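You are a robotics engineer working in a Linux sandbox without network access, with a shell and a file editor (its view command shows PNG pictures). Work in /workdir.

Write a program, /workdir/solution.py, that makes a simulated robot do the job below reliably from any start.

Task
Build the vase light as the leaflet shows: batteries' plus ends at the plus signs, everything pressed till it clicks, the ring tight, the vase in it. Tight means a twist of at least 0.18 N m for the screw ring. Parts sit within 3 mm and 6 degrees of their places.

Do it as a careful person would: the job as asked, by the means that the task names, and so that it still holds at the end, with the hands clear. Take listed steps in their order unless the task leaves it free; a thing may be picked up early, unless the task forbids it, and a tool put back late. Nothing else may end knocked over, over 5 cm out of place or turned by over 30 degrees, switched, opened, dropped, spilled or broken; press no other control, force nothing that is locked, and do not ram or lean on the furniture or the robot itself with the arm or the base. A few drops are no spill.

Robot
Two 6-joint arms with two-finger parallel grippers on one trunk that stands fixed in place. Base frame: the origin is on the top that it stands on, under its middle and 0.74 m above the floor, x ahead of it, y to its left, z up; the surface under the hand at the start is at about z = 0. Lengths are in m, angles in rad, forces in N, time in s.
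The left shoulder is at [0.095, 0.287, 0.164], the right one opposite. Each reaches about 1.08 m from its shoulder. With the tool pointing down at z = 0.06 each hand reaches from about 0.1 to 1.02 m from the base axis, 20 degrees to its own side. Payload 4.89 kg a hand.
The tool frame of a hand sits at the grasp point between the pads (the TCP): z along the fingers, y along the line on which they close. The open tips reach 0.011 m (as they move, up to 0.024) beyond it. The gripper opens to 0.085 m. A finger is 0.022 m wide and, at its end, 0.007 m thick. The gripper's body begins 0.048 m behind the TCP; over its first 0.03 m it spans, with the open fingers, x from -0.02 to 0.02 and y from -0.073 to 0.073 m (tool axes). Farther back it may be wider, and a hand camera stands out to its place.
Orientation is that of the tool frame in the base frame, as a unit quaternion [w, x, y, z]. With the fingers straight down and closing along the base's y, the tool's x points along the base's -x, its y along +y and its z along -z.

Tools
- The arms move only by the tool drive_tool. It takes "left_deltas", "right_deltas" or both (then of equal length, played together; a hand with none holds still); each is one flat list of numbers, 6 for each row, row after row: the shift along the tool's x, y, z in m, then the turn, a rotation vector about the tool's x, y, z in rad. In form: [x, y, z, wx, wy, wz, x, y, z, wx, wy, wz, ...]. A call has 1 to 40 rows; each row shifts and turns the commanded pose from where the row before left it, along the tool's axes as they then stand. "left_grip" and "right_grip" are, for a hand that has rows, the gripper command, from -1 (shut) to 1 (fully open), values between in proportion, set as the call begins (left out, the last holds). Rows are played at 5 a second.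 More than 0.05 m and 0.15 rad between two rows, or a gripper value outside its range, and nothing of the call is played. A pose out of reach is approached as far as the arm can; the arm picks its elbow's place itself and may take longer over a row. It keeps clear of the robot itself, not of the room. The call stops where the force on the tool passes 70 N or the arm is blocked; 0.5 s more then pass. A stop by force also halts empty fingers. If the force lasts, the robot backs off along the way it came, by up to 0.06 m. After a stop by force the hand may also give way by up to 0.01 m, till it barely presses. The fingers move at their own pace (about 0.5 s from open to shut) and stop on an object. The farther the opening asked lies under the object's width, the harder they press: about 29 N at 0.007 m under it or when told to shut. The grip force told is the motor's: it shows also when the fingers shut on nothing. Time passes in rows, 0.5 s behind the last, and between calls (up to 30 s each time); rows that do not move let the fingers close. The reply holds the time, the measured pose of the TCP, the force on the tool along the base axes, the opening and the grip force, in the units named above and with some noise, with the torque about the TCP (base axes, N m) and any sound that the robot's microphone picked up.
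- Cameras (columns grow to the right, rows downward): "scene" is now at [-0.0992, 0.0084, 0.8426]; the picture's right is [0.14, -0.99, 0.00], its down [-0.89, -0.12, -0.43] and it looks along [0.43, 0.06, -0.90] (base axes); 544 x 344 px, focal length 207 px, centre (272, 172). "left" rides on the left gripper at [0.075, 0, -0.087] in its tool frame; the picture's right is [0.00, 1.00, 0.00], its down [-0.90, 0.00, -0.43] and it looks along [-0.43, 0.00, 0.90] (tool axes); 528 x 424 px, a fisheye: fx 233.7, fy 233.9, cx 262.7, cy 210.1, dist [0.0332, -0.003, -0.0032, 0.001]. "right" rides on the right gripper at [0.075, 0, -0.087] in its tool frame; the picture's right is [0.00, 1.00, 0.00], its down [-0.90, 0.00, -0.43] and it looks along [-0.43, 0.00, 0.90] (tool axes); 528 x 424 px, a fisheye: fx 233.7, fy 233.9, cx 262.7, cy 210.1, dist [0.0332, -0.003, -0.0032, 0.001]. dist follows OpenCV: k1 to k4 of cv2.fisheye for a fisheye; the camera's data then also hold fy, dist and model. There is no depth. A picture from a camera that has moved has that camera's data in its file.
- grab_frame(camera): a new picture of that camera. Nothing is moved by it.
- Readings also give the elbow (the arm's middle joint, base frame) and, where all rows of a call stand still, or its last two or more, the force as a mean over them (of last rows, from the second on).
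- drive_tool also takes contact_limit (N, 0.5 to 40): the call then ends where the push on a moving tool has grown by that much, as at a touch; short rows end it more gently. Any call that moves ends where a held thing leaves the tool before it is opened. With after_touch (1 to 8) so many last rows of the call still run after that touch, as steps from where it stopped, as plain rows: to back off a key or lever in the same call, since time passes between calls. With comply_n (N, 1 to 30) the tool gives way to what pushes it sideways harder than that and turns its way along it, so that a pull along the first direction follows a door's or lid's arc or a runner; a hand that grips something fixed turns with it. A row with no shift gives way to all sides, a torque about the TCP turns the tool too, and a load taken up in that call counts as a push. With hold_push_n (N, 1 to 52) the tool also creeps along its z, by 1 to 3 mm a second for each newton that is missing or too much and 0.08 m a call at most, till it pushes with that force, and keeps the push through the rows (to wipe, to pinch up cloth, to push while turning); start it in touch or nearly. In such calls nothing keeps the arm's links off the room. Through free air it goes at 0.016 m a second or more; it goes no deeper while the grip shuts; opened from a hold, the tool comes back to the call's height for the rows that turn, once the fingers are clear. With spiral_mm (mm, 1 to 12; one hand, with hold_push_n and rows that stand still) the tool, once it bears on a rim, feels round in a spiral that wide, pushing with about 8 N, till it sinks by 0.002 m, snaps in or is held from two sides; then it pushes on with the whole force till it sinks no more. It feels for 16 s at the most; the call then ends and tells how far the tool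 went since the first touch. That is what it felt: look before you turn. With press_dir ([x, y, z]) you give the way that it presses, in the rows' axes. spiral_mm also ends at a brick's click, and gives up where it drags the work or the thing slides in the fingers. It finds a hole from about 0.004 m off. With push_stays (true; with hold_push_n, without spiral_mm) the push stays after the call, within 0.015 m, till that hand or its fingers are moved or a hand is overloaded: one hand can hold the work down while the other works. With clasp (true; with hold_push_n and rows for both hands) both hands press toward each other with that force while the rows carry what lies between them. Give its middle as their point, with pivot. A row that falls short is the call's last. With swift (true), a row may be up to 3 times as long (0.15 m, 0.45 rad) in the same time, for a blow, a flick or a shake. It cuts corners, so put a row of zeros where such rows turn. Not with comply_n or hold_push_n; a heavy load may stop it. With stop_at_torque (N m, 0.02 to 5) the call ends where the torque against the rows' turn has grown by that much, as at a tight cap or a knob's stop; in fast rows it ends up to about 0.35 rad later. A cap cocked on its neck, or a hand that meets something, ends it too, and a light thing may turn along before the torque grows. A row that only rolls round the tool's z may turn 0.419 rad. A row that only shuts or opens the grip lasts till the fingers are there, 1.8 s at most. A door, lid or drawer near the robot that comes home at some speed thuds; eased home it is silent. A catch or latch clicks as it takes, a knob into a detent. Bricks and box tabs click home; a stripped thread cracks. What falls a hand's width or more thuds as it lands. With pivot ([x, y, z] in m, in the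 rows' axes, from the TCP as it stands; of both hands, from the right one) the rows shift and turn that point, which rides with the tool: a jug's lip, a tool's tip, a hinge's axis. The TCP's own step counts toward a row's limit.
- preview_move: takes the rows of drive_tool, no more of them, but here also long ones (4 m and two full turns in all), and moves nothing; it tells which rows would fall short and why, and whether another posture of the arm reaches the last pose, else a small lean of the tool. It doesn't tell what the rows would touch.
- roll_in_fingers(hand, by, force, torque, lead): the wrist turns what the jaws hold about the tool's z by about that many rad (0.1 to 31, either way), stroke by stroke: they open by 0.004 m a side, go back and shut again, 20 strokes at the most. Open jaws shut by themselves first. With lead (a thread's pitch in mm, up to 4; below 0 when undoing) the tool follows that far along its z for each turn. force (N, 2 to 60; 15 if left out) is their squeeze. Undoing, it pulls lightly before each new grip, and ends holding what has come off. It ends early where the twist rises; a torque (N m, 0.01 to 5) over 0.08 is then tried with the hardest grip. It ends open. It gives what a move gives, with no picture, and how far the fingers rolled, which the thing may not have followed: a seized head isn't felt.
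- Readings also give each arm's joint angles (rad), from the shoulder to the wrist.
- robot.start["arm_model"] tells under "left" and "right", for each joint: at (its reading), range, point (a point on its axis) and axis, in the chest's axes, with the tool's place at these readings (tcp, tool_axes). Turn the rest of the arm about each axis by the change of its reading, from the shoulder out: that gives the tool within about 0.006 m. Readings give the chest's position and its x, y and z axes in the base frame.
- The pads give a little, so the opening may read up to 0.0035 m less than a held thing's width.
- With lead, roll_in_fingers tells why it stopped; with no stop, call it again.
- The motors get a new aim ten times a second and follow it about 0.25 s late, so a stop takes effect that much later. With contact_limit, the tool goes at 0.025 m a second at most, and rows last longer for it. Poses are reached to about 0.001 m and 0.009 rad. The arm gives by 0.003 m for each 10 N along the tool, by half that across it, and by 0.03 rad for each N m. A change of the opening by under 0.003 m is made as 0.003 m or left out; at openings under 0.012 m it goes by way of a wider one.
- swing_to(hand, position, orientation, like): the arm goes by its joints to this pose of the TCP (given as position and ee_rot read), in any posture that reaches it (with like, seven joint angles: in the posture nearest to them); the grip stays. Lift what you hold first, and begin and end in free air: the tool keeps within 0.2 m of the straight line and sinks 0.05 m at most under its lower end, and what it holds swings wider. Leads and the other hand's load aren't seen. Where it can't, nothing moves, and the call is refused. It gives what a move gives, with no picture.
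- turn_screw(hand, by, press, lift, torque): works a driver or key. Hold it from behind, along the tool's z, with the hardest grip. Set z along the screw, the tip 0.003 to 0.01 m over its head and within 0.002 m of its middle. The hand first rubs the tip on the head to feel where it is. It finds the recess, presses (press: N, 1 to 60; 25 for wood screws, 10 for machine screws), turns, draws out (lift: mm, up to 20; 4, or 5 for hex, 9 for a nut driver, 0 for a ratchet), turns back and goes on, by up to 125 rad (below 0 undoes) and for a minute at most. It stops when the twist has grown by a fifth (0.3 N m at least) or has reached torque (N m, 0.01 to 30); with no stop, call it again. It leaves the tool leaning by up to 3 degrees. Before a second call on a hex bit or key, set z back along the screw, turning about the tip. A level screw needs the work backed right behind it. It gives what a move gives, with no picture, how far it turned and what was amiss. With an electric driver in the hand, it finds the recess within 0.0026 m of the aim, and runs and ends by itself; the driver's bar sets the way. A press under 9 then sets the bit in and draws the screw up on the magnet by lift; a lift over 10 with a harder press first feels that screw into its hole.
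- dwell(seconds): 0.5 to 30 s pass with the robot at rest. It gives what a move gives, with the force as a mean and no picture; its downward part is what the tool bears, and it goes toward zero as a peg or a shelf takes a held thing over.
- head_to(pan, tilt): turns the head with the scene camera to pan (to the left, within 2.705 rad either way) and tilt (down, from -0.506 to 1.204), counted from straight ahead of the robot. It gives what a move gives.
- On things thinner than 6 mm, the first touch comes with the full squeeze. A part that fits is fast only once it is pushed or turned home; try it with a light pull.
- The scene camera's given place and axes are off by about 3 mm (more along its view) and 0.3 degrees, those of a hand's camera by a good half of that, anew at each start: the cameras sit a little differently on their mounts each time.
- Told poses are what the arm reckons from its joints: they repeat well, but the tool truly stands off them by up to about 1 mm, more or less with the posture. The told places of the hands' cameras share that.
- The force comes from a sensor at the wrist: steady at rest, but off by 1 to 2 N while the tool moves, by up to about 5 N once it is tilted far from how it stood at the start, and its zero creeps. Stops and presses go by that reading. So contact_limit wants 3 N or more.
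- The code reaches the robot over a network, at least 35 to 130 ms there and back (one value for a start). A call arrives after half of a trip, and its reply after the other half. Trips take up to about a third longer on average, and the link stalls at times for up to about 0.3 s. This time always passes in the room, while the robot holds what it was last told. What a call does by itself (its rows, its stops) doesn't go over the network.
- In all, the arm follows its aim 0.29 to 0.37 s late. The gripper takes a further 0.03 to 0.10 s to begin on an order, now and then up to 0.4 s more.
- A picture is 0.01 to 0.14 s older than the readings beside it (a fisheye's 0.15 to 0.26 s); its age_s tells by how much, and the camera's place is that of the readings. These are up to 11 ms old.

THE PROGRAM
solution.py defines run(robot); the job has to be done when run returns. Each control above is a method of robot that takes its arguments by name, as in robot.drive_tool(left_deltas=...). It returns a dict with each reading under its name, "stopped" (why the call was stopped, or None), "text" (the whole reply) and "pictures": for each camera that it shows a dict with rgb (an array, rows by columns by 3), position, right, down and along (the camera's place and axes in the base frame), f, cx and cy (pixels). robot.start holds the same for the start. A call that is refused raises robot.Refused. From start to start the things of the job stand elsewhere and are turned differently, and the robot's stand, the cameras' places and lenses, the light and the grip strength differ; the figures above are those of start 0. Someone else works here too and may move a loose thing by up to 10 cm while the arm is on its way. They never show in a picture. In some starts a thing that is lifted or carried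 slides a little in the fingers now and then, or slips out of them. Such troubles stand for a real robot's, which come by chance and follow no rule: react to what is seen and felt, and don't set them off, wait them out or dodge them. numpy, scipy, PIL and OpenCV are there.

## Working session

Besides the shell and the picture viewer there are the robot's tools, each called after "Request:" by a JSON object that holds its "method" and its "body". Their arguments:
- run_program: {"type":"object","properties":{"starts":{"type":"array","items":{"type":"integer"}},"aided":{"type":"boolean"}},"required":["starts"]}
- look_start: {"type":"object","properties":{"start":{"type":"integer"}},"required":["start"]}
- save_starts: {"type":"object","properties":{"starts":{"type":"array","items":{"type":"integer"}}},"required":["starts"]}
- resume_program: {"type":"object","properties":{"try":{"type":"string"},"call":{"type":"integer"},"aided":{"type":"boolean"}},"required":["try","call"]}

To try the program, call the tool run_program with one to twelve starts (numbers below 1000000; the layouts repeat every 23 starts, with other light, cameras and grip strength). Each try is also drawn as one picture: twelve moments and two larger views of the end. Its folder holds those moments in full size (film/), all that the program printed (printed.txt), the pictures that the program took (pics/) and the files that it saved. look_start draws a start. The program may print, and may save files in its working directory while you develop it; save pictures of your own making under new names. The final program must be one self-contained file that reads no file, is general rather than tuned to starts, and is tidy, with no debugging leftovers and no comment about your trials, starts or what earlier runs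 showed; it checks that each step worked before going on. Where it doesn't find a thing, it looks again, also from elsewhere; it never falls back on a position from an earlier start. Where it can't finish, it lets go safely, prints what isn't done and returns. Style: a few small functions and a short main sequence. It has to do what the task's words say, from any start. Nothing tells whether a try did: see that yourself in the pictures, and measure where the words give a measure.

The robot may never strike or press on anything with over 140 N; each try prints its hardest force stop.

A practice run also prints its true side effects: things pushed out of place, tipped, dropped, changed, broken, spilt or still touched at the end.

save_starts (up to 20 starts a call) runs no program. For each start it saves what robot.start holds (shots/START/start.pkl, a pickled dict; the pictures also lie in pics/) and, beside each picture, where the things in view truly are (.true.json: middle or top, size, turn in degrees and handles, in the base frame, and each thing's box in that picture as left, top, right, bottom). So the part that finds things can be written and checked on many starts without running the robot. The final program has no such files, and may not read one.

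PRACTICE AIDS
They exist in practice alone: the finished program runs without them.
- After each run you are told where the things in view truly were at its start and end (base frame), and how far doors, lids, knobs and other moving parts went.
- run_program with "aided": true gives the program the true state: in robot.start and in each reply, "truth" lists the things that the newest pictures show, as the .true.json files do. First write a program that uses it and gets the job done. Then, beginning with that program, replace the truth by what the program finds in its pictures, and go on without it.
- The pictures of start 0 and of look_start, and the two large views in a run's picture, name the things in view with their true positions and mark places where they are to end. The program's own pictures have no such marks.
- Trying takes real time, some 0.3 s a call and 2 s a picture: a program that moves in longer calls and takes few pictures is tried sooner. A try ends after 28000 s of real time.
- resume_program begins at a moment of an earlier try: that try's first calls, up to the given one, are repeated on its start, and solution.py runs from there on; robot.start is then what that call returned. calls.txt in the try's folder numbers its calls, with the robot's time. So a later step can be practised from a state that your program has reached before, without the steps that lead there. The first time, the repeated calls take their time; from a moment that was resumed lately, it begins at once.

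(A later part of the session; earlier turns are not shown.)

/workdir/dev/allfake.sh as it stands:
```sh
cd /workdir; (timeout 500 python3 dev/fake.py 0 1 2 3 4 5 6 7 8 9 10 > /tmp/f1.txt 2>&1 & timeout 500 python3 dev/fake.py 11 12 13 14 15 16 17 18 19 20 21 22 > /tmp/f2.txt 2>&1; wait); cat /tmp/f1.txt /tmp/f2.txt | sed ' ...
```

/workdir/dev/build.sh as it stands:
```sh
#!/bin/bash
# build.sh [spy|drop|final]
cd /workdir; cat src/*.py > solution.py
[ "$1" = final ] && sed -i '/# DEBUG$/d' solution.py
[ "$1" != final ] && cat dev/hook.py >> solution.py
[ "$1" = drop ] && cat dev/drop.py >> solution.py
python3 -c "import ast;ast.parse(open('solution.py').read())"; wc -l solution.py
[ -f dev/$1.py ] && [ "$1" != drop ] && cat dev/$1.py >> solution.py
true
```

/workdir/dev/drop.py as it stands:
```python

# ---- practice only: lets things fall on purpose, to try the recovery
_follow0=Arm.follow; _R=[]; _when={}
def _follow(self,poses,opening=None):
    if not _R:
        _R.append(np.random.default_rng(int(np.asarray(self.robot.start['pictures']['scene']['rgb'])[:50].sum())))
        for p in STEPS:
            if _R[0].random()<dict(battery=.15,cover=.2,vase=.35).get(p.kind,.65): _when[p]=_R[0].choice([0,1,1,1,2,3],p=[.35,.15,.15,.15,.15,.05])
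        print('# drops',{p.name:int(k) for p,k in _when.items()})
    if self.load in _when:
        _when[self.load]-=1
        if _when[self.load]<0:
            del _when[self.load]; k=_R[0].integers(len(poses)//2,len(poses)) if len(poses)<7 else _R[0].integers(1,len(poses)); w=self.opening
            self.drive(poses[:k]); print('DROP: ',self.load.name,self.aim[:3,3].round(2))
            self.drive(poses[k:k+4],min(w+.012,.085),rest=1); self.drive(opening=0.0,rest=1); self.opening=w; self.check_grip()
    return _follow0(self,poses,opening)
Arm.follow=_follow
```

```bash
cd /workdir; cat src/e_room.py src/f_arm.py
```

```text
# ---------------------------------------------------------------------------- what stands where

# How sure a picture has to be of a part in a new place; the parts that are easiest to tell come first.
SURE = {PLINTH: 0.55, VASE: 0.42, RING: 0.5, COVER: 0.6, BATTERY: 0.55, SECOND_BATTERY: 0.55,
        PUCK: 0.6, CAP: 0.6, KNOB: 0.58}
CLUTTER_HEIGHT = 0.11
OWN_GROUND = 0.17   # this far round the kit's parts, nothing else stands on the table


class Room:
    def __init__(self, robot):
        self.robot = robot
        self.arms = []
        self.table = self.leaflet = None
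        self.places = {}        # the poses of the loose parts, as far as they are known
        self.first_seen = {}    # where they stood at first
        self.last_seen = {}     # where the lost ones were
        self.fitted = []
        self.snags = []         # blocks where a fingertip ran into something
        self.barred = {}        # for each hand, joints that turned out not to be reachable
        self.bare = np.zeros(TABLE_GRID.shape[:2], bool)
        self.holder = self.bare.copy()      # where the batteries' holder stands, which looks like wood

    def leaflet_block(self):
        """The leaflet without its lowest strip, against which a part may have rolled."""
        return self.leaflet @ LEAFLET_LEAN @ pose(0.05, 0, 0.025), (0.1, 0.43, 0.285), 0.0

    def blocks(self, without=()):
        """All that the arms have to keep clear of; leaving out the plinth also leaves out what is fitted on it."""
        walls = [(self.table @ pose(0.52, 0, -1), (1.0, 6.0, 3.0), 0.0),
                 (self.table @ pose(0, 0.8, -1), (6.0, 1.0, 3.0), 0.0)]
        places = {part: place for part, place in self.places.items() if part not in without}
        if PLINTH in places:
            places.update({part: part.on(places[PLINTH]) for part in self.fitted})
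        parts = [part.block(place) for part, place in places.items()]
        return CAMERA_POST + [self.leaflet_block()] + walls + self.snags + parts

    def gap_to_strange(self, spheres):
        """For each set of spheres, the smallest gap to what may stand beyond the kit's own ground."""
        within = [OWN_GROUND - norm(spheres[..., :2] - place[:2, 3], axis=-1) for place in self.first_seen.values()]
        return (np.max([spheres[..., 2] - CLUTTER_HEIGHT, *within], axis=0) - spheres[..., 3]).min(-1)

    def bare_spots(self, radius):
        """The points on the kit's own ground that have nothing within this radius."""
        disc = cv2.getStructuringElement(cv2.MORPH_ELLIPSE, (2 * round(radius / CELL) + 1,) * 2)
        spots = TABLE_GRID[cv2.filter2D(np.float32(self.bare), -1, disc / disc.sum()) > 0.98]
        spheres = np.insert(spots + 0.01 * UP, 3, radius, axis=1)[:, None]
        return spots[(gap_to_blocks(spheres, self.blocks()) > 0) & (self.gap_to_strange(spheres) > 0.01)]

    def has_been_bare(self, place):
        return blurred(self.bare, 0.01 / CELL)[cells_of(place[:3, 3])] > 0.25

    def can_slide(self, way):
        """Whether the plinth stays on the bare table and off all things as it goes through these poses."""
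        rim = np.array([[x, y, 0.015] for x in np.linspace(-0.1, 0.1, 9) for y in np.linspace(-0.055, 0.055, 5)])
        points = transformed(np.array([self.places[PLINTH], *way]), rim)
        gaps = gap_to_blocks(np.insert(points, 3, 0.0, axis=2), self.blocks(without=[PLINTH]))
        beyond = (np.abs(transformed(inv(self.places[PLINTH]), points[-1])[:, :2]) > [0.125, 0.08]).any(1)
        return gaps[1:].min() > min(gaps[0], 0.035) - 0.002 and self.bare[cells_of(points[-1, beyond])].all()

    def is_in_seat(self, part):
        """Whether a loose part lies in its place on the plinth."""
        if part not in self.places or PLINTH not in self.places:
            return False
        off = step_between(part.on(self.places[PLINTH]), self.places[part])
        turn = 0 if part.is_round else np.sin(off[5]) if part == COVER else off[5]
        return norm(off[:2]) < 0.005 and abs(off[2] - part.rests / 2) < part.rests / 2 + 0.005 and abs(turn) < 0.15

    def is_perched(self, part):
        """Whether a part has fallen on the batteries' holder, where it may lie higher and at any slant."""
        point = self.places[part][:3, 3]
        return self.was_lost(part) and self.holder[cells_of(point)] and IN_HOLDER != point[2] < 2 * ON_HOLDER

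    def lost(self, part, near):
        self.places.pop(part, None)
        self.last_seen[part.forms[0]] = near

    def form_of(self, part):
        """The part as it was last seen to stand or lie."""
        return next((form for form in part.forms if form in self.places), part)

    def arm_solids(self, looking=None):
        balls = np.vstack([arm.spheres()[0, :HAND.start if arm is looking else None] for arm in self.arms])
        return [ball[:3] + BALL * (ball[3] + 0.004) for ball in balls]

    def map_bare_table(self, picture):
        for part, place in self.places.items():
            if part.kind == "battery" and place[2, 3] == IN_HOLDER:
                self.holder |= norm(TABLE_GRID - place[:3, 3], axis=2) < 0.05
        self.bare = (self.bare | (picture.map_of("wood") > 0.7)) & ~self.holder

    def view_of(self, picture, part):
        """The picture, but if it is for the plinth, without what lies loose on it."""
        on_it = [block_solid(*other.block(place), margin=0.004)
                 for other, place in self.places.items() if place[2, 3] > ON_PLINTH]
        return picture.without(on_it) if part == PLINTH and on_it else picture

    def find(self, picture, part, guess):
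        return find_part(self.view_of(picture, part), part, guess, self.fitted if part == PLINTH else ())

    def was_lost(self, part):
        return part.forms[0] in self.last_seen

    def guesses(self, picture, part):
        """Where the picture may show the part: anywhere on the table, and if it was lost, also on the plinth."""
        is_battery, was_lost = part.kind == "battery", self.was_lost(part)
        height = IN_HOLDER if is_battery and not was_lost else 0.0
        guesses = [best_guess(self.view_of(picture, part), part, height, self.blocks(without=part.forms))]
        if is_battery and was_lost and guesses[0] is not None and self.holder[cells_of(guesses[0][:3, 3])]:
            guesses[0][2, 3] = IN_HOLDER / 2
        if was_lost and part != PLINTH and PLINTH in self.places:
            plinth = self.places[PLINTH]
            taken = [other.block(other.on(plinth)) for other in self.fitted if other != COVER or part.tipped]
            guesses.append(best_guess(picture, part, 0.022 if is_battery else 0.03, taken))
            if not part.tipped:
                guesses.append(part.on(plinth) @ pose(z=part.rests))
        return [guess for guess in guesses if guess is not None]

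    def find_anew(self, picture, part):
        """Like find, but wherever the part may be."""
        others = [place for other, place in self.places.items() if other != part and PLINTH not in (part, other)]
        turns = spins(12 if part.tipped == 1 else 1)
        finds = [self.find(picture, part, guess @ turn) for guess in self.guesses(picture, part) for turn in turns]
        finds = [(sure, place) for sure, place in finds
                 if picture.in_view(part, place) > 0.6 and all(apart(place, other) > 0.008 for other in others)
                 and (not part.tipped or place[2, 3] > ON_PLINTH or self.has_been_bare(place))]
        return max(finds, key=sureness, default=(0, None))

    def follow_up(self, picture, part, found):
        """For a part that shows badly in its place: the better of that find and a new one, if it is good enough."""
        anew = self.find_anew(picture, part)
        if anew[0] > found[0] and not (part.tipped and apart(anew[1], found[1]) < 0.012):
            found = anew
        if found[0] > SURE[part.forms[0]] * (0.6 if apart(found[1], self.places[part]) < 0.12 else 1):
            self.places[part] = found[1]
            return True
        return False

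    def discover(self, picture, part):
        """Looks all over the picture for a part whose place isn't known; a lost one may lie any way up."""
        forms = part.forms if self.was_lost(part) else [part]
        sure, place, form = max([(*self.find_anew(picture, form), form) for form in forms], key=sureness)
        if sure > SURE[part]:
            self.places[form] = place
            self.first_seen.setdefault(part, place)

    def notice(self, picture, wanted=None):
        """Takes the places of the loose parts from a picture; gives the known ones that it shows."""
        away = self.fitted + [arm.load.forms[0] for arm in self.arms if arm.load]
        finds = {part: self.find(picture, part, place) for part, place in self.places.items()
                 if part == wanted or picture.in_view(part, place) > 0.5}
        seen = [part for part in finds if finds[part][0] > SURE[part.forms[0]]]
        self.places.update({part: finds[part][1] for part in seen})
        for part in [self.form_of(part) for part in SURE if part not in away]:
            if part not in self.places:
                self.discover(picture, part)
            elif part in finds and part not in seen and self.follow_up(picture, part, finds[part]):
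                seen.append(part)
        self.map_bare_table(picture)
        return seen

    def locate(self, arm, part, closely=False):
        """Looks from where the hand stands; tells whether the part is there as it was. If not seen, it is lost."""
        picture, place = arm.look(), self.places[part]
        if closely and self.was_lost(part) and part.kind in UPTURNED_WEIGHT:
            heights = (0, ON_HOLDER) if self.is_perched(part) else (place[2, 3],)
            sure, found, form = find_form(picture, part, [pose(z=z - place[2, 3]) @ place for z in heights])
            if sure > 0.4:
                del self.places[part]
                self.places[form] = found
                return form == part
        if part not in self.notice(picture, part):
            self.lost(part, place)
        return part in self.places

    def shows_vase(self, arm):
        """Whether the vase's colour shows over the ring, if faintly, as the ring shines through it."""
        return arm.look().likeness(marks_of(VASE)[:1], VASE.on(self.places[PLINTH])[None])[0] > 0.19

    def look_at(self, arms, point):
        """Takes a picture from high over this point, with the hand that gets there best."""
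        cameras = np.array([pose(point[0, 3] + x, point[1, 3] + y, z) for z in (0.3, 0.36)
                            for x in np.linspace(-0.1, 0.1, 5) for y in np.linspace(-0.1, 0.1, 5)])
        tools = (cameras[:, None] @ spins(12) @ TOOL_DOWN @ pose(-0.04)).reshape(-1, 4, 4)
        off = norm((tools @ pose(0.04))[:, :2, 3] - point[:2, 3], axis=1)
        merit = np.array([arm.rate(tools[:, None], self.blocks(), OPEN, arm.load) - 10 * off for arm in arms])
        if np.isfinite(merit).any():
            which, best = np.unravel_index(np.argmax(merit + RANDOM.uniform(0, 0.3, merit.shape)), merit.shape)
            arms[which].travel([tools[best]], None if arms[which].load else OPEN)
            self.notice(arms[which].look())

    def viewpoints(self):
        return [self.leaflet @ pose(-ahead, left) for ahead, left in
                [(0.26, 0.36), (0.26, -0.08), (0.42, 0.14), (0.1, 0.2), (0.45, 0.5), (0.42, -0.25), (0.05, 0.55)]]

    def survey(self, tried):
        """Finds the table and the leaflet with the head's camera, and then the parts in front of the leaflet."""
        for arm in self.arms:
            arm.rise(arm.aim[2, 3] + (0.02 if tried else 0.1))
        if tried:
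            pan, tilt = self.robot.start["head pan, tilt"]
            self.robot.head_to(pan=pan - 0.15 * tried * (-1) ** tried, tilt=tilt)
        shot = self.robot.grab_frame(camera="scene")["pictures"]["scene"]
        scene = Picture(shot, told_camera(shot), self.arm_solids())
        self.table = find_table(scene)
        self.leaflet = find_leaflet(scene, self.table)
        self.map_bare_table(scene)
        for arm in self.arms:
            arm.retreat = arm_shape(arm.hand, arm.stands()[-1:])[1][0, TRUNK]
        for point in self.viewpoints()[:2]:
            self.look_at(self.arms, point)

    def search(self, arms, part):
        """The part's pose; if it isn't known, looks for it from one place after another."""
        points = self.viewpoints()
        if part in self.last_seen:
            near = self.last_seen[part]
            points = [near] + sorted(points + [near], key=lambda point: apart(point, near))
        for point in points:
            if self.form_of(part) not in self.places:
                self.look_at(arms, point)
        if part not in self.places:
            raise Trouble(f"the {part.name} " + ("has fallen over" if self.form_of(part).tipped else "is not seen"))
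        return self.places[part]

# ---------------------------------------------------------------------------- moving an arm

HOVER, NEAR = 0.15, 0.045  # how far behind its goal the tool stands for a first and a last look
FEEL_FROM = 0.034          # from how far behind its goal it feels its way
STIFFNESS = 2700
OPEN = 0.085
FOLDS = [(-0.1, 1.7), (-0.5, 1.9), (0.2, 1.3), (-0.15, 2.0), (0.2, 1.65)]  # lift and elbow of a waiting arm


def backed(tool, by):
    return tool @ pose(z=-by)


def approach(tools):
    """For each pose, five poses on the way down to it."""
    return tools[..., None, :, :] @ np.array([pose(z=-by) for by in np.linspace(HOVER, 0, 5)])


def shortest_path(nodes, is_clear):
    """The shortest clear way from the first row of joints to the second, by way of the others; or None."""
    cost = cdist(nodes * JOINT_COST, nodes * JOINT_COST) + 0.15
    for _ in range(150):
        distance, previous = dijkstra(cost, indices=1, return_predecessors=True)
        if np.isinf(distance[0]):
            break
        path = [0]
        while path[-1] != 1:
            path.append(previous[path[-1]])
        blocked = [(a, b) for a, b in zip(path, path[1:])
                   if not is_clear(np.linspace(nodes[a], nodes[b], int(cost[a, b] / 0.04))).all()]
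        if not blocked:
            return nodes[path]
        for a, b in blocked:
            cost[a, b] = cost[b, a] = np.inf
    return None


class Arm:
    def __init__(self, robot, hand, room):
        self.robot, self.hand, self.room = robot, hand, room
        self.reading = robot.start
        self.aim = self.tool
        self.opening = self.read("gripper_width")
        self.other = None       # the other arm
        self.load = None        # the part in the fingers
        self.held = None        # its pose in the tool's frame
        self.taken_from = None  # where it stood
        shot = robot.start["pictures"][hand]
        self.told_mount = inv(self.tool) @ told_camera(shot)
        self.mount_sure, self.mount = find_mount(shot, self.told_mount)
        self.clicked = False
        self.retreat = None     # its shoulder and upper arm, turned as far out of the other's way as they go

    def read(self, name):
        return np.array(self.reading[f"{self.hand}_{name}"])

    @property
    def tool(self):
        return frame(self.read("position"), Rotation.from_quat(np.roll(self.read("ee_rot"), -1)).as_matrix())

    def slid(self):
        """How far the load seems to have slid down in the fingers."""
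        return max(self.held[2, 3] - self.load.grip_at[2], 0)

    def spheres(self, tools=None):
        joints = joints_at(self.hand, self.aim[None] if tools is None else tools)
        return arm_shape(self.hand, joints, self.opening, self.load)[1]

    def look(self):
        """A picture of the hand's camera, which also tells how the camera sits or how far the load has slid."""
        shot = self.robot.grab_frame(camera=self.hand)["pictures"][self.hand]
        if self.opening == OPEN:
            finds = find_mount(shot, self.told_mount), (self.mount_sure, self.mount)
            self.mount_sure, self.mount = max(finds, key=sureness)
        screens = self.room.arm_solids(self)
        screens += [block_solid(*block) for block in CAMERA_POST + [self.room.leaflet_block()]]
        screens += [transformed(self.tool, points) for points in gripper_solids(self.read("gripper_width"))]
        picture = Picture(shot, self.tool @ self.mount, screens)
        if self.load:
            self.held = find_load(picture, self.load, self.tool, self.held)
            picture.hide(picture.open, block_solid(*self.load.block(self.tool @ self.held), margin=0.005))
        return picture

    def drive(self, poses=(), opening=None, rest=0, **options):
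        """Plays the poses as rows; tells whether the call was stopped on the way."""
        poses = np.array([self.aim, *poses])
        poses = np.concatenate([poses, poses[[-1] * rest]])
        if opening is not None:
            self.opening = opening
            options[f"{self.hand}_grip"] = float(np.clip(opening / 0.0425 - 1, -1, 1))
        for first in range(0, len(poses) - 1, 40):
            leg = poses[first:first + 41]
            options[f"{self.hand}_deltas"] = step_between(leg[:-1], leg[1:]).ravel().tolist()
            self.reading = self.robot.drive_tool(**options)
            self.clicked |= any(word in self.reading["text"] for word in ("snap", "click"))
            self.aim = leg[-1]
            if "on the row's line" in self.reading["text"]:
                way = step_between(leg[0], leg[-1])[:3]
                share = step_between(leg[0], self.tool)[:3] @ way / (way @ way)
                self.aim = leg[0] @ pose(*share * way)
            elif self.reading["stopped"] or self.falls_short() or "commanded pose" in self.reading["text"]:
                self.aim = self.tool
            if self.reading["stopped"]:
                return True
        return False

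    def falls_short(self):
        """Whether the tool stands farther off its aim than the force on it explains."""
        return norm(step_between(self.aim, self.tool)[:3]) > 0.005 + norm(self.read("contact_force")) / STIFFNESS

    def follow(self, poses, opening=None):
        """A move through free air, which has to arrive with its load."""
        for _ in range(2):
            stopped = self.drive(poses, opening, rest=2)
            self.check_grip()
            short = norm(step_between(poses[-1], self.tool)[:3])
            if short < 0.003:
                return
            self.aim, poses = self.tool, line(self.tool, poses[-1])
            if stopped or short > 0.02:
                break
        self.bar(poses[-1])
        raise Trouble(f"the {self.hand} hand did not arrive")

    def bar(self, tool):
        self.room.barred.setdefault(self.hand, []).append(joints_at(self.hand, tool))

    def check_grip(self):
        part = self.load
        if part and abs(self.read("gripper_width") - self.opening) > (0.008 if part == PLINTH else 0.004):
            self.load = None
            self.room.lost(part, self.tool)
            raise Trouble(f"the {part.name} is not in the fingers")

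    def move(self, goal, opening=None):
        self.follow(line(self.aim, goal), opening)

    def rise(self, height):
        """Goes straight up, as far as it can, till the TCP is this high."""
        if self.aim[2, 3] < height - 0.001:
            self.drive(line(self.aim, pose(z=height - self.aim[2, 3]) @ self.aim), rest=2)
            self.check_grip()

    def settle(self, goal):
        """Moves to the goal and takes out the last fraction of a millimetre across the tool."""
        self.move(goal)
        for _ in range(2):
            error = step_between(self.tool, goal)
            if norm(error[:2]) > 0.0004:
                self.move(self.aim @ pose(*error[:2], yaw=error[5]))

    def feel(self, depth, force=5.0, spacing=0.003, way=None):
        """Goes straight ahead, or this way, by up to this depth; tells whether it met this force, and eases off."""
        way = self.aim[:3, 2] if way is None else way
        stopped = self.drive(line(self.aim, pose(*way * depth) @ self.aim, spacing), contact_limit=force)
        push = -self.read("contact_force") @ way
        if push > 8:
            self.drive([pose(*way * (3 - push) / STIFFNESS) @ self.aim])
        return stopped or push > force / 2

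    def lower(self, goal, way):
        """Feels its way to the goal, where a touch has to be felt twice; tells whether there was one."""
        return all(self.feel((goal - self.aim)[:3, 3] @ way, way=way) and (goal - self.tool)[:3, 3] @ way > 0.002
                   for _ in range(2))

    def clearance(self, joints, blocks, opening, load=None, other=None):
        """For each row of joints, the room that the arm has; below 0 where it can't stand so."""
        spheres = arm_shape(self.hand, np.nan_to_num(joints), opening, load)[1]
        other = self.other.retreat if other is None else other
        gaps = [gap_to_blocks(spheres[:, COLUMN.stop:], blocks),
                gap_to_blocks(spheres[:, LINKS], CAMERA_POST) - 0.02,
                self.room.gap_to_strange(spheres[:, WRIST]),
                gap_to_spheres(spheres[:, COLUMN.stop:HAND.start], other) - 0.02,
                gap_to_spheres(spheres[:, HAND], other) - 0.037,
                gap_to_spheres(spheres[:, HAND], spheres[:, TRUNK]) - 0.037]
        return np.where(((joints >= JOINT_LOW) & (joints <= JOINT_HIGH)).all(1), np.min(gaps, 0), -1.0)

    def route(self, goal, margin, other):
        """Joint waypoints to the goal that pass over the table's things and by the other spheres, or None."""
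        blocks = self.room.blocks()

        def room_at(joints):
            hand = arm_shape(self.hand, np.nan_to_num(joints), self.opening, self.load)[1][:, HAND]
            above = (hand[..., 2] - hand[..., 3]).min(1) - CLUTTER_HEIGHT
            return np.minimum(above, self.clearance(joints, blocks, self.opening, self.load, other))

        ends = joints_at(self.hand, np.array([self.aim, goal]))
        room_at_ends = room_at(ends)
        if gap_to_spheres(self.spheres(goal[None])[:, COLUMN.stop:], other)[0] < 0.02:
            return None

        def is_clear(joints):
            from_ends = cdist(joints * JOINT_COST, ends * JOINT_COST)
            return room_at(joints) > np.minimum(margin, (room_at_ends - 0.003 + 0.03 * from_ends).min(1))

        vias = ends[RANDOM.integers(2, size=300)] + RANDOM.normal(size=(300, 6)) * [0.6, 0.4, 0.5, 0, 0, 0.8]
        raised = joints_at(self.hand, np.array([pose(z=z) @ tool for z in (0.06, 0.15) for tool in (self.aim, goal)]))
        vias = np.vstack([np.nan_to_num(raised), vias])
        return shortest_path(np.vstack([ends, vias[is_clear(vias)]]), is_clear)

    def run_route(self, waypoints, opening=None):
        poses = []
        for a, b in zip(waypoints, waypoints[1:]):
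            tools = arm_shape(self.hand, np.linspace(a, b, 400))[0]
            steps = step_between(tools[:-1], tools[1:])
            rows = np.cumsum(np.maximum(norm(steps[:, :3], axis=1) / 0.043, norm(steps[:, 3:], axis=1) / 0.13))
            count = int(rows[-1]) + 1
            poses += [*tools[1 + np.searchsorted(rows, rows[-1] * np.arange(1, count) / count)], tools[-1], tools[-1]]
        self.follow(poses[:-1], opening)

    def stands(self):
        """Rows of joints at which this arm can wait, from turned inward to as far outward as it gets."""
        stands, here, column = [], joints_at(self.hand, self.aim), self.other.spheres()[0, COLUMN]
        for heading in np.linspace(-0.8, 2.8, 19) * SIDE[self.hand]:
            folds = np.array([[heading, lift, elbow, 0, 0, here[5]] for lift, elbow in FOLDS])
            free = self.clearance(folds, self.room.blocks(), self.opening, self.load, column) > 0.012
            if not free.any() and (heading - here[0]) * SIDE[self.hand] > 0:
                break
            stands += list(folds[free])
        return np.array(stands or [here])

    def stand_aside(self, spheres, wanted=0.06):
        """Takes this arm away from the spheres, if it is nearer than wanted; tells whether it is clear of them."""
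        gap = gap_to_spheres(self.spheres(), spheres)[0]
        if gap < wanted:
            stands, other = self.stands(), self.other.spheres()[0]
            tools, shapes = arm_shape(self.hand, stands, self.opening, self.load)
            away = gap_to_spheres(shapes[:, COLUMN.stop:], spheres)
            way = norm((stands - joints_at(self.hand, self.aim)) * JOINT_COST, axis=1)
            merit = np.minimum(away, wanted + 0.08) - 0.02 * way
            merit += np.minimum(self.clearance(stands, self.room.blocks(), self.opening, self.load, other), 0.05)
            routes = (self.route(tools[i], 0.008, other) for i in np.argsort(-merit)[:5] if away[i] > gap + 0.01)
            waypoints = next((route for route in routes if route is not None), None)
            if waypoints is not None:
                self.run_route(waypoints)
        return gap_to_spheres(self.spheres()[:, COLUMN.stop:], spheres)[0] > 0.025

    def travel(self, tools, opening=None):
        """Goes to the first of these poses, with the other arm out of the way of them all."""
        needed = joints_at(self.hand, np.array(tools))
        for margin in (0.02, 0.01, 0.005, 0.002):
            spheres = arm_shape(self.hand, needed, self.opening, self.load)[1][:, COLUMN.stop:].reshape(-1, 4)
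            if not self.other.stand_aside(spheres):
                self.stand_aside(self.other.spheres()[0], 0.25)
                self.other.stand_aside(spheres)
            waypoints = self.route(tools[0], margin, self.other.spheres()[0])
            if waypoints is not None:
                return self.run_route(waypoints, opening)
            waypoints = self.route(tools[0], margin, self.other.retreat)
            if waypoints is not None:
                needed = np.vstack([needed, *np.linspace(waypoints[:-1], waypoints[1:], 8)])
        self.bar(tools[0])
        raise Trouble(f"the {self.hand} arm finds no free way")

    def rate(self, ways, blocks, opening, load=None, least=0.002):
        """How well each of these series of poses suits this arm; -inf if it has less than the least room."""
        joints = joints_at(self.hand, ways.reshape(-1, 4, 4))
        room = self.clearance(joints, blocks, opening, load)
        for barred in self.room.barred.get(self.hand, []):
            room[norm(joints - barred, axis=1) < 0.15] = -1
        room = room.reshape(len(ways), -1).min(1)
        joints = np.nan_to_num(joints.reshape(len(ways), -1, 6)[:, 0])
        way = norm((joints - joints_at(self.hand, self.aim)) * JOINT_COST, axis=1)
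        stretch = np.maximum(1.0 - joints[:, 2], 0)
        return np.where(room > least, np.minimum(room, 0.03) / 0.01 - way - 2 * stretch, -np.inf)
```

```bash
cd /workdir; cat src/g_job.py
```

```text
# ---------------------------------------------------------------------------- choosing grips and places

def best_of(merit):
    """The index of the best merit, or of one nearly as good, so that a second try differs from the first."""
    return np.unravel_index(np.argmax(merit + RANDOM.uniform(0, 0.5, merit.shape)), merit.shape)


def grips(part, lean=0.0, across=False):
    """Poses of the TCP in the part's frame; across also gives those over the handle's length."""
    count = 24 if part.handle[0] == part.handle[1] else 4 if across else 2
    return pose(*part.grip_at) @ spins(count) @ pose(z=-0.016, pitch=lean) @ pose(z=0.016) @ TOOL_DOWN


def rate_picks(arm, part, place, tools, least=0.002):
    blocks = arm.room.blocks(without=[part, PLINTH] if place[2, 3] > ON_PLINTH else [part])
    return arm.rate(approach(place @ tools), blocks, max(part.opening_for(tool) for tool in tools), least=least)


def rate_seats(arm, part, plinth, tools):
    """How well each grip suits the arm at the part's seat, once the parts that come before it are fitted."""
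    before = STEPS[:STEPS.index(part)]
    blocks = arm.room.blocks(without=[PLINTH] + [form for other in [*before, part] for form in other.forms])
    blocks += [other.block(other.on(plinth)) for other in before
               if other.kind != "battery" and other.seat[:2] != part.seat[:2]]
    merit = arm.rate(approach(part.on(plinth) @ tools), blocks, part.width_in(tools[0]) + 0.012)
    if part == RING and len(tools) > 1:     # it needs room for a stroke
        return np.min([np.roll(merit, k) for k in range(6)], 0)
    return merit


def can_finish(arms, plinth):
    """Whether, with the plinth at this pose, some hand gets at the place of each part that is still to come."""
    return all(any(np.isfinite(rate_seats(arm, part, plinth, grips(part))).any() for arm in arms)
               for part in STEPS if part not in arms[0].room.fitted)


def direct_grip(arms, part, place, plinth):
    """The arm and the grip that can both take the part from this place and seat it, or None."""
    seats = np.array([rate_seats(arm, part, plinth, grips(part)) for arm in arms])
    merit = np.array([rate_picks(arm, part, place, grips(part)) for arm in arms])
    merit += seats if part.kind == "battery" else seats.max(1, keepdims=True)
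    which, grip = best_of(merit)
    return (arms[which], grips(part)[grip]) if np.isfinite(merit).any() else None


def best_grip(arms, part, place, tools):
    """The arm, and the one of these grips, that best take the part from this place; or None."""
    merit = np.array([rate_picks(arm, part, place, tools) for arm in arms])
    which, grip = best_of(merit)
    return (arms[which], tools[grip]) if np.isfinite(merit).any() else None


def any_grip(arms, part, place):
    """The arm and the most upright grip that can take the part from this place, if need be with the pads' edges."""
    for aside, lean in product((0, 0.008), (0, 0.2, 0.35, 0.5)):
        tools = np.concatenate([grips(part, a * lean, across=True) @ pose(b * aside) for a in (-1, 1) for b in (-1, 1)])
        plan = best_grip(arms, part, place, tools[[part.width_in(tool) < 0.07 for tool in tools]])
        if plan:
            return plan
    raise Trouble(f"no hand gets at the {part.name}")


def free_spot(arm, suits=lambda spot: True):
    """A bare place on the table, near to where the load stood, where the hand can set it down and that suits."""
    part = arm.load
    for margin in (0.04, 0.015):
        points = RANDOM.permutation(arm.room.bare_spots(np.hypot(*part.size[:2]) / 2 + margin))[:1500]
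        spots = [pose(*point, RANDOM.uniform(-np.pi, np.pi)) for point in points]
        for spot in sorted(spots, key=lambda spot: apart(spot, arm.taken_from)):
            if rate_picks(arm, part, spot, inv(arm.held)[None], margin / 2 - 0.005)[0] > -2 and suits(spot):
                return spot
    raise Trouble(f"there is no free place for the {part.name}")


def plan_shift(arms):
    """An arm, a grip and a short, free slide of the plinth after which all parts can be seated."""
    room = arms[0].room
    start = room.places[PLINTH]
    slides = RANDOM.normal(0, [0.08, 0.08, 0.7], (1500, 3))
    sizes = norm(slides * [1, 1, 0.06], axis=1)
    for x, y, yaw in slides[np.argsort(sizes)][np.sort(sizes) > 0.03]:
        way, nearly = line(start, start @ pose(x, y, yaw=yaw)), start @ pose(0.6 * x, 0.6 * y, yaw=0.6 * yaw)
        if room.can_slide(way) and can_finish(arms, way[-1]) and can_finish(arms, nearly):
            merit = np.min([[rate_picks(arm, PLINTH, at, grips(PLINTH)) for arm in arms] for at in (start, *way)], 0)
            if np.isfinite(merit).any():
                which, grip = best_of(merit)
                return arms[which], grips(PLINTH)[grip], way[-1]
    raise Trouble("the plinth stands where the hands can't work on it")


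# ---------------------------------------------------------------------------- taking and putting down

def lookouts(arm, goal, opening):
    """Two poses, in the goal's frame, to look at it from: where there is room, with the camera nearly over it."""
    for height in (HOVER, NEAR):
        aside = 0.04 - (height + 0.055) * max(goal[2, 0], 0)
        offsets = np.array([pose(-share * aside, 0, -height) for share in (1, 0.5, 0)])
        room = arm.clearance(joints_at(arm.hand, goal @ offsets), arm.room.blocks(), opening, arm.load)
        yield offsets[np.argmax(room >= min(0.008, room[-1] - 0.001))]


def home_in(arm, thing, goal, merit, opening=None):
    """Comes down to just short of goal(), looking at the thing twice; False if it is gone or merit() rules it out."""
    planned = goal()
    high, low = lookouts(arm, planned, opening or arm.opening)

    def is_there(closely):
        return (arm.room.locate(arm, thing, closely)
                and norm(step_between(planned, goal()) * [1, 1, 1, 0.1, 0.1, 0.1]) < 0.025)

    arm.travel([planned @ high, planned @ low, *approach(planned)], opening)
    if is_there(closely=False) and np.isfinite(merit()).any():
        arm.move(goal() @ low)
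        if is_there(closely=True):
            arm.move(backed(goal(), NEAR))
            return True
        arm.move(planned @ high)
    return False


def come_over(arm, part, grip):
    """Brings the open fingers over the part; False if it is not as it was."""
    places = arm.room.places
    return home_in(arm, part, goal=lambda: places[part] @ grip, opening=part.opening_for(grip),
                   merit=lambda: rate_picks(arm, part, places[part], grip[None]))


def grasp(arm, part, grip):
    """Feels its way down beside the part and shuts the fingers on it."""
    room, place, perched = arm.room, arm.room.places[part], arm.room.is_perched(part)
    goal = place @ grip
    arm.settle(backed(goal, FEEL_FROM))
    touched = arm.lower(goal, goal[:3, 2])
    allowed = 0.012 if perched else 0.006 if place[2, 3] > ON_PLINTH else 0.003
    if step_between(arm.tool, goal)[2] > allowed + 0.013 * norm(goal[:2, 2]):
        arm.bar(goal)
        tips = [arm.tool @ pose(0, side * (arm.opening / 2 + 0.004), FINGERTIPS) for side in (-1, 1)]
        room.snags += [(tip, (0.01, 0.002, 0.002), 0.0) for tip in tips if touched]
        raise Trouble(f"the fingers don't get down beside the {part.name}")
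    if perched and touched:
        arm.drive([backed(arm.aim, 0.002)])
    arm.drive(opening=0.0, rest=1)
    arm.opening = max(arm.read("gripper_width"), 0.012) if perched else part.width_in(grip)
    arm.load, arm.held, arm.taken_from = part, inv(grip), room.places.pop(part)
    arm.check_grip()
    room.snags.clear()


def take(arm, part, grip):
    """Grips the part; False if it is not as it was."""
    is_there = come_over(arm, part, grip)
    if is_there:
        grasp(arm, part, grip)
    return is_there


def release(arm, rise):
    part = arm.load
    arm.room.places[part] = arm.tool @ arm.held
    arm.load = None
    arm.drive(opening=arm.opening + (0.006 if part.kind == "battery" else 0.012), rest=1)
    arm.move(backed(arm.aim, rise))


def set_down(arm, spot):
    goal = spot @ inv(arm.held)
    arm.travel(approach(goal))
    arm.move(pose(z=FEEL_FROM) @ goal)
    arm.lower(pose(z=-0.012 - arm.slid()) @ goal, -UP)
    arm.check_grip()
    if arm.tool[2, 3] > goal[2, 3] + 0.012 + arm.slid():
        arm.room.snags.append(arm.load.block(spot))
        raise Trouble(f"something is in the way under the {arm.load.name}")
    arm.held = inv(arm.tool) @ frame((arm.tool @ arm.held)[:3, 3] * [1, 1, 0], spot[:3, :3])
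    release(arm, HOVER)
    if LEANING_COVER in arm.room.places:
        arm.room.lost(LEANING_COVER, spot)


def shift_plinth(arms):
    arm, grip, goal = plan_shift(arms)
    if take(arm, PLINTH, grip):
        arm.drive(line(arm.aim, goal @ inv(arm.held), 0.012), rest=2)
        if RING in arm.room.fitted:     # it is held by the ring, which may have come loose
            tighten(arm)
        release(arm, HOVER)
        arm.room.locate(arm, PLINTH)


def slanted_grip(arms, part, place):
    """The arm and the grip that can take a fallen part so as to put it down a quarter turn farther up; or None."""
    tools = [grips(part, lean)[:1 if part.tipped == 1 else None] for lean in (0.75, 0.85, 0.95)]
    return best_grip(arms, part, place, np.concatenate(tools))


def turn_up(arms, part):
    """Looks closely at a fallen part and turns it up by a quarter turn; if there is no room, lays it elsewhere."""
    places = arms[0].room.places
    arm, grip = any_grip(arms, part, places[part])
    if not come_over(arm, part, grip):
        return
    slanted = not arm.room.is_perched(part) and slanted_grip(arms, part, places[part])
    if slanted:
        arm.move(backed(arm.aim, HOVER - NEAR))
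        arm, grip = slanted
        arm.travel(approach(places[part] @ grip), part.opening_for(grip))
    grasp(arm, part, grip)
    arm.move(backed(arm.aim, HOVER))
    if slanted:
        arm.load = LEANING_COVER if part.kind == "cover" else part.forms[part.tipped - 1]
        arm.held = arm.held @ pose(yaw=np.arctan2(-grip[0, 1], grip[1, 1])) @ turned_up(part, arm.load)
    set_down(arm, free_spot(arm, lambda spot: arm.load.tipped < 1 or slanted_grip(arms, arm.load, spot)))


def fetch(arms, part):
    """Ends with the part in a hand that can seat it; what stands awkwardly is first moved."""
    room = arms[0].room
    for _ in range(8):
        place, plinth = room.search(arms, part), room.search(arms, PLINTH)
        if not can_finish(arms, plinth):
            shift_plinth(arms)
            continue
        plan = place[2, 3] < ON_PLINTH and not room.is_perched(part) and direct_grip(arms, part, place, plinth)
        arm, grip = plan or any_grip(arms, part, place)
        if take(arm, part, grip):
            arm.move(backed(arm.aim, HOVER))
            if plan:
                return arm
            set_down(arm, free_spot(arm, lambda spot: direct_grip(arms, part, spot, plinth)))
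    raise Trouble(f"the {part.name} could not be picked up")


# ---------------------------------------------------------------------------- screwing the ring on

def roll_range(arm):
    """How far the hand can roll back and ahead where it stands."""
    angles = np.linspace(-6, 6, 121)
    joints = joints_at(arm.hand, arm.aim) - np.outer(angles, np.eye(6)[5])
    room = arm.clearance(joints, arm.room.blocks(without=[PLINTH]), arm.opening + 0.012, other=arm.other.spheres()[0])
    blocked = angles[room < min(0.001, room[60] - 0.002)]
    return blocked[blocked < 0].max(initial=-6) + 0.1, blocked[blocked > 0].min(initial=6) - 0.1


def run_down(arm):
    """Turns the ring, which stands on its thread, stroke by stroke till it meets its stop; False if it meets none."""
    start, turned, angle = arm.aim, 0.0, 0.0
    first, last = roll_range(arm)

    def turn_to(goal, pace, press, **options):
        stroke = np.linspace(angle, goal, int(abs(goal - angle) / pace) + 2)[1:]
        sunk = np.minimum(turned + np.maximum(stroke - angle, 0), THREAD_ANGLE) * THREAD_PITCH / (2 * np.pi)
        stopped = arm.drive([start @ pose(z=z + press, yaw=a) for a, z in zip(stroke, sunk)], **options)
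        return joints_at(arm.hand, start)[5] - joints_at(arm.hand, arm.aim)[5], stopped

    for _ in range(40):
        if angle > last - 0.3:
            arm.drive(opening=RING.handle[0] + 0.012, rest=1)
            angle, _ = turn_to(first, 0.4, 0)
            arm.drive(opening=0.0, rest=1)
            arm.opening = RING.handle[0]
            arm.check_grip()
        quick = THREAD_ANGLE - 1.3 - turned
        goal, pace = (min(last, angle + quick), 0.3) if quick > 0.3 else (last, 0.08)
        now, stopped = turn_to(goal, pace, 0.0015, stop_at_torque=0.12)
        turned, angle = turned + now - angle, now
        print("ring", round(turned, 2), round(angle, 2), arm.read("moment"), arm.read("contact_force"))  # DEBUG
        if stopped and (last - angle > 0.3 or turned > THREAD_ANGLE + 4):
            return True
        if turned > THREAD_ANGLE + 6:
            break
    return False


def tighten(arm):
    """Twists the ring in small steps, bearing down on it so that the plinth stays; tells whether it is tight."""
    arm.drive([backed(arm.aim, -0.005)], rest=2)
    for _ in range(7):
        arm.drive([arm.aim @ pose(yaw=0.04)], rest=2)
        print("tighten", arm.read("moment"), arm.read("contact_force"))  # DEBUG
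        if arm.read("moment")[2] > 0.32:
            break
    twist = arm.read("moment")[2]
    print(f"The ring bears a twist of {twist:.2f} N m.")
    arm.drive([backed(arm.aim, 0.005)])
    return twist > 0.25


# ---------------------------------------------------------------------------- fitting

def over_seat(arm, part, tools, opening=None):
    """Comes to just over the part's seat, with one of the poses tools() in the part's frame; gives the pose at home."""
    room = arm.room
    for _ in range(4):
        plinth = room.search([arm], PLINTH)
        merit = rate_seats(arm, part, plinth, tools())
        if np.isinf(merit).all():
            break
        if part == RING:    # rolled back, for a long first stroke
            merit += 3 * np.nan_to_num(joints_at(arm.hand, part.on(plinth) @ tools())[:, 5])
        best, = best_of(merit)

        def home():
            return part.on(room.places[PLINTH]) @ tools()[best]

        if home_in(arm, PLINTH, home, lambda: rate_seats(arm, part, room.places[PLINTH], tools())[best], opening):
            return home()
    raise Trouble(f"the {arm.hand} hand can't get over the place of the {part.name}")


def seat(arm):
    """Puts the load in its place and presses it in; tells whether it is home."""
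    room, part = arm.room, arm.load
    turns = spins(24 if part.is_round else 2 if part == COVER else 1)
    home = over_seat(arm, part, lambda: turns @ inv(arm.held))
    arm.settle(backed(home, FEEL_FROM))
    arm.clicked = False
    touched = arm.feel(FEEL_FROM + 0.006 + arm.slid(), 5, 0.002)
    print(part.name, "touch", (step_between(arm.tool, home)[:3] * 1000).round(1), touched)  # DEBUG
    if touched and not arm.clicked and (part.clicks or step_between(arm.tool, home)[2] > part.rests + 0.002):
        arm.feel(step_between(arm.tool, home)[2] + 0.012, 22 if part.clicks else 6 if part == VASE else 12, 0.0012)
        print(part.name, "pressed", (step_between(arm.tool, home)[:3] * 1000).round(1), arm.clicked)  # DEBUG
    arm.check_grip()
    high = step_between(arm.tool, home)[2]
    if not (arm.clicked or touched and -0.005 - arm.slid() < high < part.rests + 0.004):
        raise Trouble(f"the {part.name} does not go in")
    if part.clicks and not arm.clicked:
        if not room.locate(arm, PLINTH) or apart(part.on(room.places[PLINTH]), home @ arm.held) > 0.004:
            raise Trouble(f"the {part.name} is not over its place")
    return finish(arm, arm.clicked or not part.clicks)


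def finish(arm, is_home):
    """Lets go of a part that is in its place, after screwing it tight if it is the ring."""
    part = arm.load
    if part == RING:
        is_home = any(run_down(arm) and tighten(arm) for _ in range(2))
    release(arm, HOVER)
    if part == VASE and not arm.room.shows_vase(arm):
        arm.room.lost(VASE, arm.room.places[VASE])
        return False
    return is_home


def press_home(arms, part):
    """Presses a part that lies in its place with the shut fingertips; tells whether it is home."""
    tips = pose(z=part.size[2] + FINGERTIPS - part.grip_at[2]) @ grips(part)
    arm = max(arms, key=lambda arm: rate_seats(arm, part, arm.room.places[PLINTH], tips).max())
    home = over_seat(arm, part, lambda: tips, 0.0)
    arm.settle(backed(home, part.rests + 0.008))
    arm.clicked = False
    touched = arm.feel(part.rests + 0.023, 30, 0.0012)
    high = step_between(arm.tool, home)[2]
    print(part.name, "fingertips: ", round(high * 1000, 1), arm.clicked)  # DEBUG
    arm.move(backed(home, HOVER))
    return arm.clicked or touched and abs(high) < 0.002


def fit_once(arms, part):
    """One try at a part, from wherever it is; tells whether it is home."""
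    room = arms[0].room
    for _ in range(6):
        if room.form_of(part).tipped:
            turn_up(arms, room.form_of(part))
    room.search(arms, PLINTH)
    place = room.search(arms, part)
    if not room.is_in_seat(part):
        return seat(fetch(arms, part))
    if part == RING:
        arm, grip = direct_grip(arms, part, place, room.places[PLINTH]) or any_grip(arms, part, place)
        return take(arm, part, grip) and finish(arm, False)
    return not part.clicks or press_home(arms, part)


def back_off(arms):
    for arm in arms:
        if arm.aim[2, 3] < 0.13 and not arm.load and arm.read("grasp_force") > 5 and arm.read("gripper_width") > 0.003:
            arm.drive(opening=min(arm.read("gripper_width") + 0.008, OPEN), rest=1)
        if arm.load == PLINTH:
            release(arm, HOVER)
        arm.rise(0.2)


def put_back(arms):
    for arm in arms:
        if arm.load:
            set_down(arm, free_spot(arm))


def fit(arms, part, tried):
    room = arms[0].room
    if tried % 4 == 3:      # what was ruled out gets another chance
        room.snags.clear()
        room.barred.clear()
    back_off(arms)
    put_back(arms)
    if not fit_once(arms, part):
        raise Trouble("it is not home")
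    room.places.pop(part, None)
    room.fitted.append(part)


def let_go(arms, tried):
    """Empties the hands, on a free place if there is one, else on what is under them."""
    back_off(arms)
    for arm in arms:
        if arm.load and tried > 1:
            arm.lower(pose(z=-arm.aim[2, 3]) @ arm.aim, -UP)
            release(arm, HOVER)
    put_back(arms)


def works(name, step, tries=12):
    """Repeats a step till it runs without trouble; tells whether it did."""
    for tried in range(tries):
        try:
            step(tried)
            return True
        except Exception as trouble:
            print(f"{name}: {trouble}")
            if not isinstance(trouble, Trouble): import traceback; print(traceback.format_exc())  # DEBUG
    return False


def run(robot):
    room = Room(robot)
    room.arms = arms = [Arm(robot, hand, room) for hand in SIDE]
    arms[0].other, arms[1].other = arms[1], arms[0]
    if works("survey", room.survey) and all(works(part.name, partial(fit, arms, part)) for part in STEPS):
        print("The vase light is built.")
    else:
        works("letting go", partial(let_go, arms), 4)
        print("Not in place:", ", ".join(part.name for part in STEPS if part not in room.fitted))
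```

```bash
cd /workdir; export OMP_NUM_THREADS=1 OPENBLAS_NUM_THREADS=1; bash dev/build.sh spy; bash dev/allfake.sh; grep -n '.\{121,\}' src/*.py | grep -v DEBUG; bash dev/build.sh final; grep -c DEBUG solution.py; cp -r src src_v5; cp solution.py /tmp/final_v5.py
```

```text
1617 solution.py
0 cpu 2 t 287  l:bat l:bat l:cov l:puc l:cap l:rin r:kno r:vas []
1 cpu 3 t 306  l:bat l:bat l:cov l:puc l:cap l:rin/0.2 l:rin l:kno r:vas []
2 cpu 11 t 333  r:bat r:bat r:cov r:puc l:cap/0.5 l:cap l:rin l:kno l:vas []
3 cpu 2 t 298  l:bat l:bat l:cov/0.2 l:cov l:puc l:cap l:rin l:kno l:vas []
4 cpu 4 t 311  r:bat r:bat l:cov/0.5 r:cov r:puc r:cap r:rin r:kno r:vas []
5 cpu 7 t 377  l:bat r:bat l:bat l:cov/0.2 l:cov r:puc r:cap r:rin l:kno/0.2 l:kno l:vas []
6 cpu 36 t 439  r:pli (0.04,9) l:bat l:bat r:bat l:cov/0.4 l:cov r:puc r:cap/0.4 r:cap r:rin l:kno r:kno r:vas []
7 cpu 22 t 425  r:pli (0.04,-26) l:bat r:bat l:bat r:bat l:cov r:cov r:puc r:cap r:rin l:kno l:vas []
8 cpu 7 t 304  l:bat l:bat l:cov l:puc l:cap l:rin r:kno r:vas []
9 cpu 13 t 367  l:bat l:bat l:cov r:puc l:puc l:cap r:rin l:rin l:kno l:vas []
10 cpu 17 t 381  l:bat l:bat l:cov l:puc r:cap/0.2 r:cap r:rin/0.2 r:rin l:kno/0.2 l:kno l:vas []
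11 cpu 13 t 353  r:bat r:bat r:cov/0.4 l:cov l:puc l:cap l:rin/0.2 l:rin l:kno l:vas []
12 cpu 4 t 373  l:bat/0.2 l:bat l:bat/0.2 l:bat/0.2 l:bat l:cov l:puc l:cap/0.2 r:cap r:rin l:kno r:vas []
13 cpu 2 t 269  l:bat l:bat l:cov r:puc r:cap r:rin l:kno r:vas []
14 cpu 9 t 285  l:bat l:bat r:cov r:puc r:cap r:rin l:kno l:vas []
15 cpu 2 t 302  l:bat l:bat l:cov r:puc l:cap r:rin l:kno l:vas []
16 cpu 9 t 311  l:bat l:bat l:cov l:puc l:cap/0.2 r:cap r:rin r:kno r:vas []
17 cpu 29 t 331  r:pli (0.03,19) l:bat l:bat l:cov r:puc r:cap r:rin l:kno r:kno r:vas []
18 cpu 30 t 406  l:bat r:bat l:bat r:bat l:cov r:cov r:puc r:cap r:rin l:kno r:kno r:vas []
19 cpu 5 t 332  l:bat l:bat r:cov r:puc r:cap l:rin r:kno r:vas []
20 cpu 6 t 364  l:bat r:bat l:bat l:cov l:puc l:cap r:rin/0.2 r:rin l:kno l:vas []
21 cpu 18 t 366  l:pli (0.01,26) l:bat l:bat l:cov r:puc l:puc l:cap r:rin/0.2 l:rin l:kno l:vas []
22 cpu 4 t 302  l:bat l:bat r:cov r:puc r:cap l:rin l:kno l:vas []
1541 solution.py
0
```

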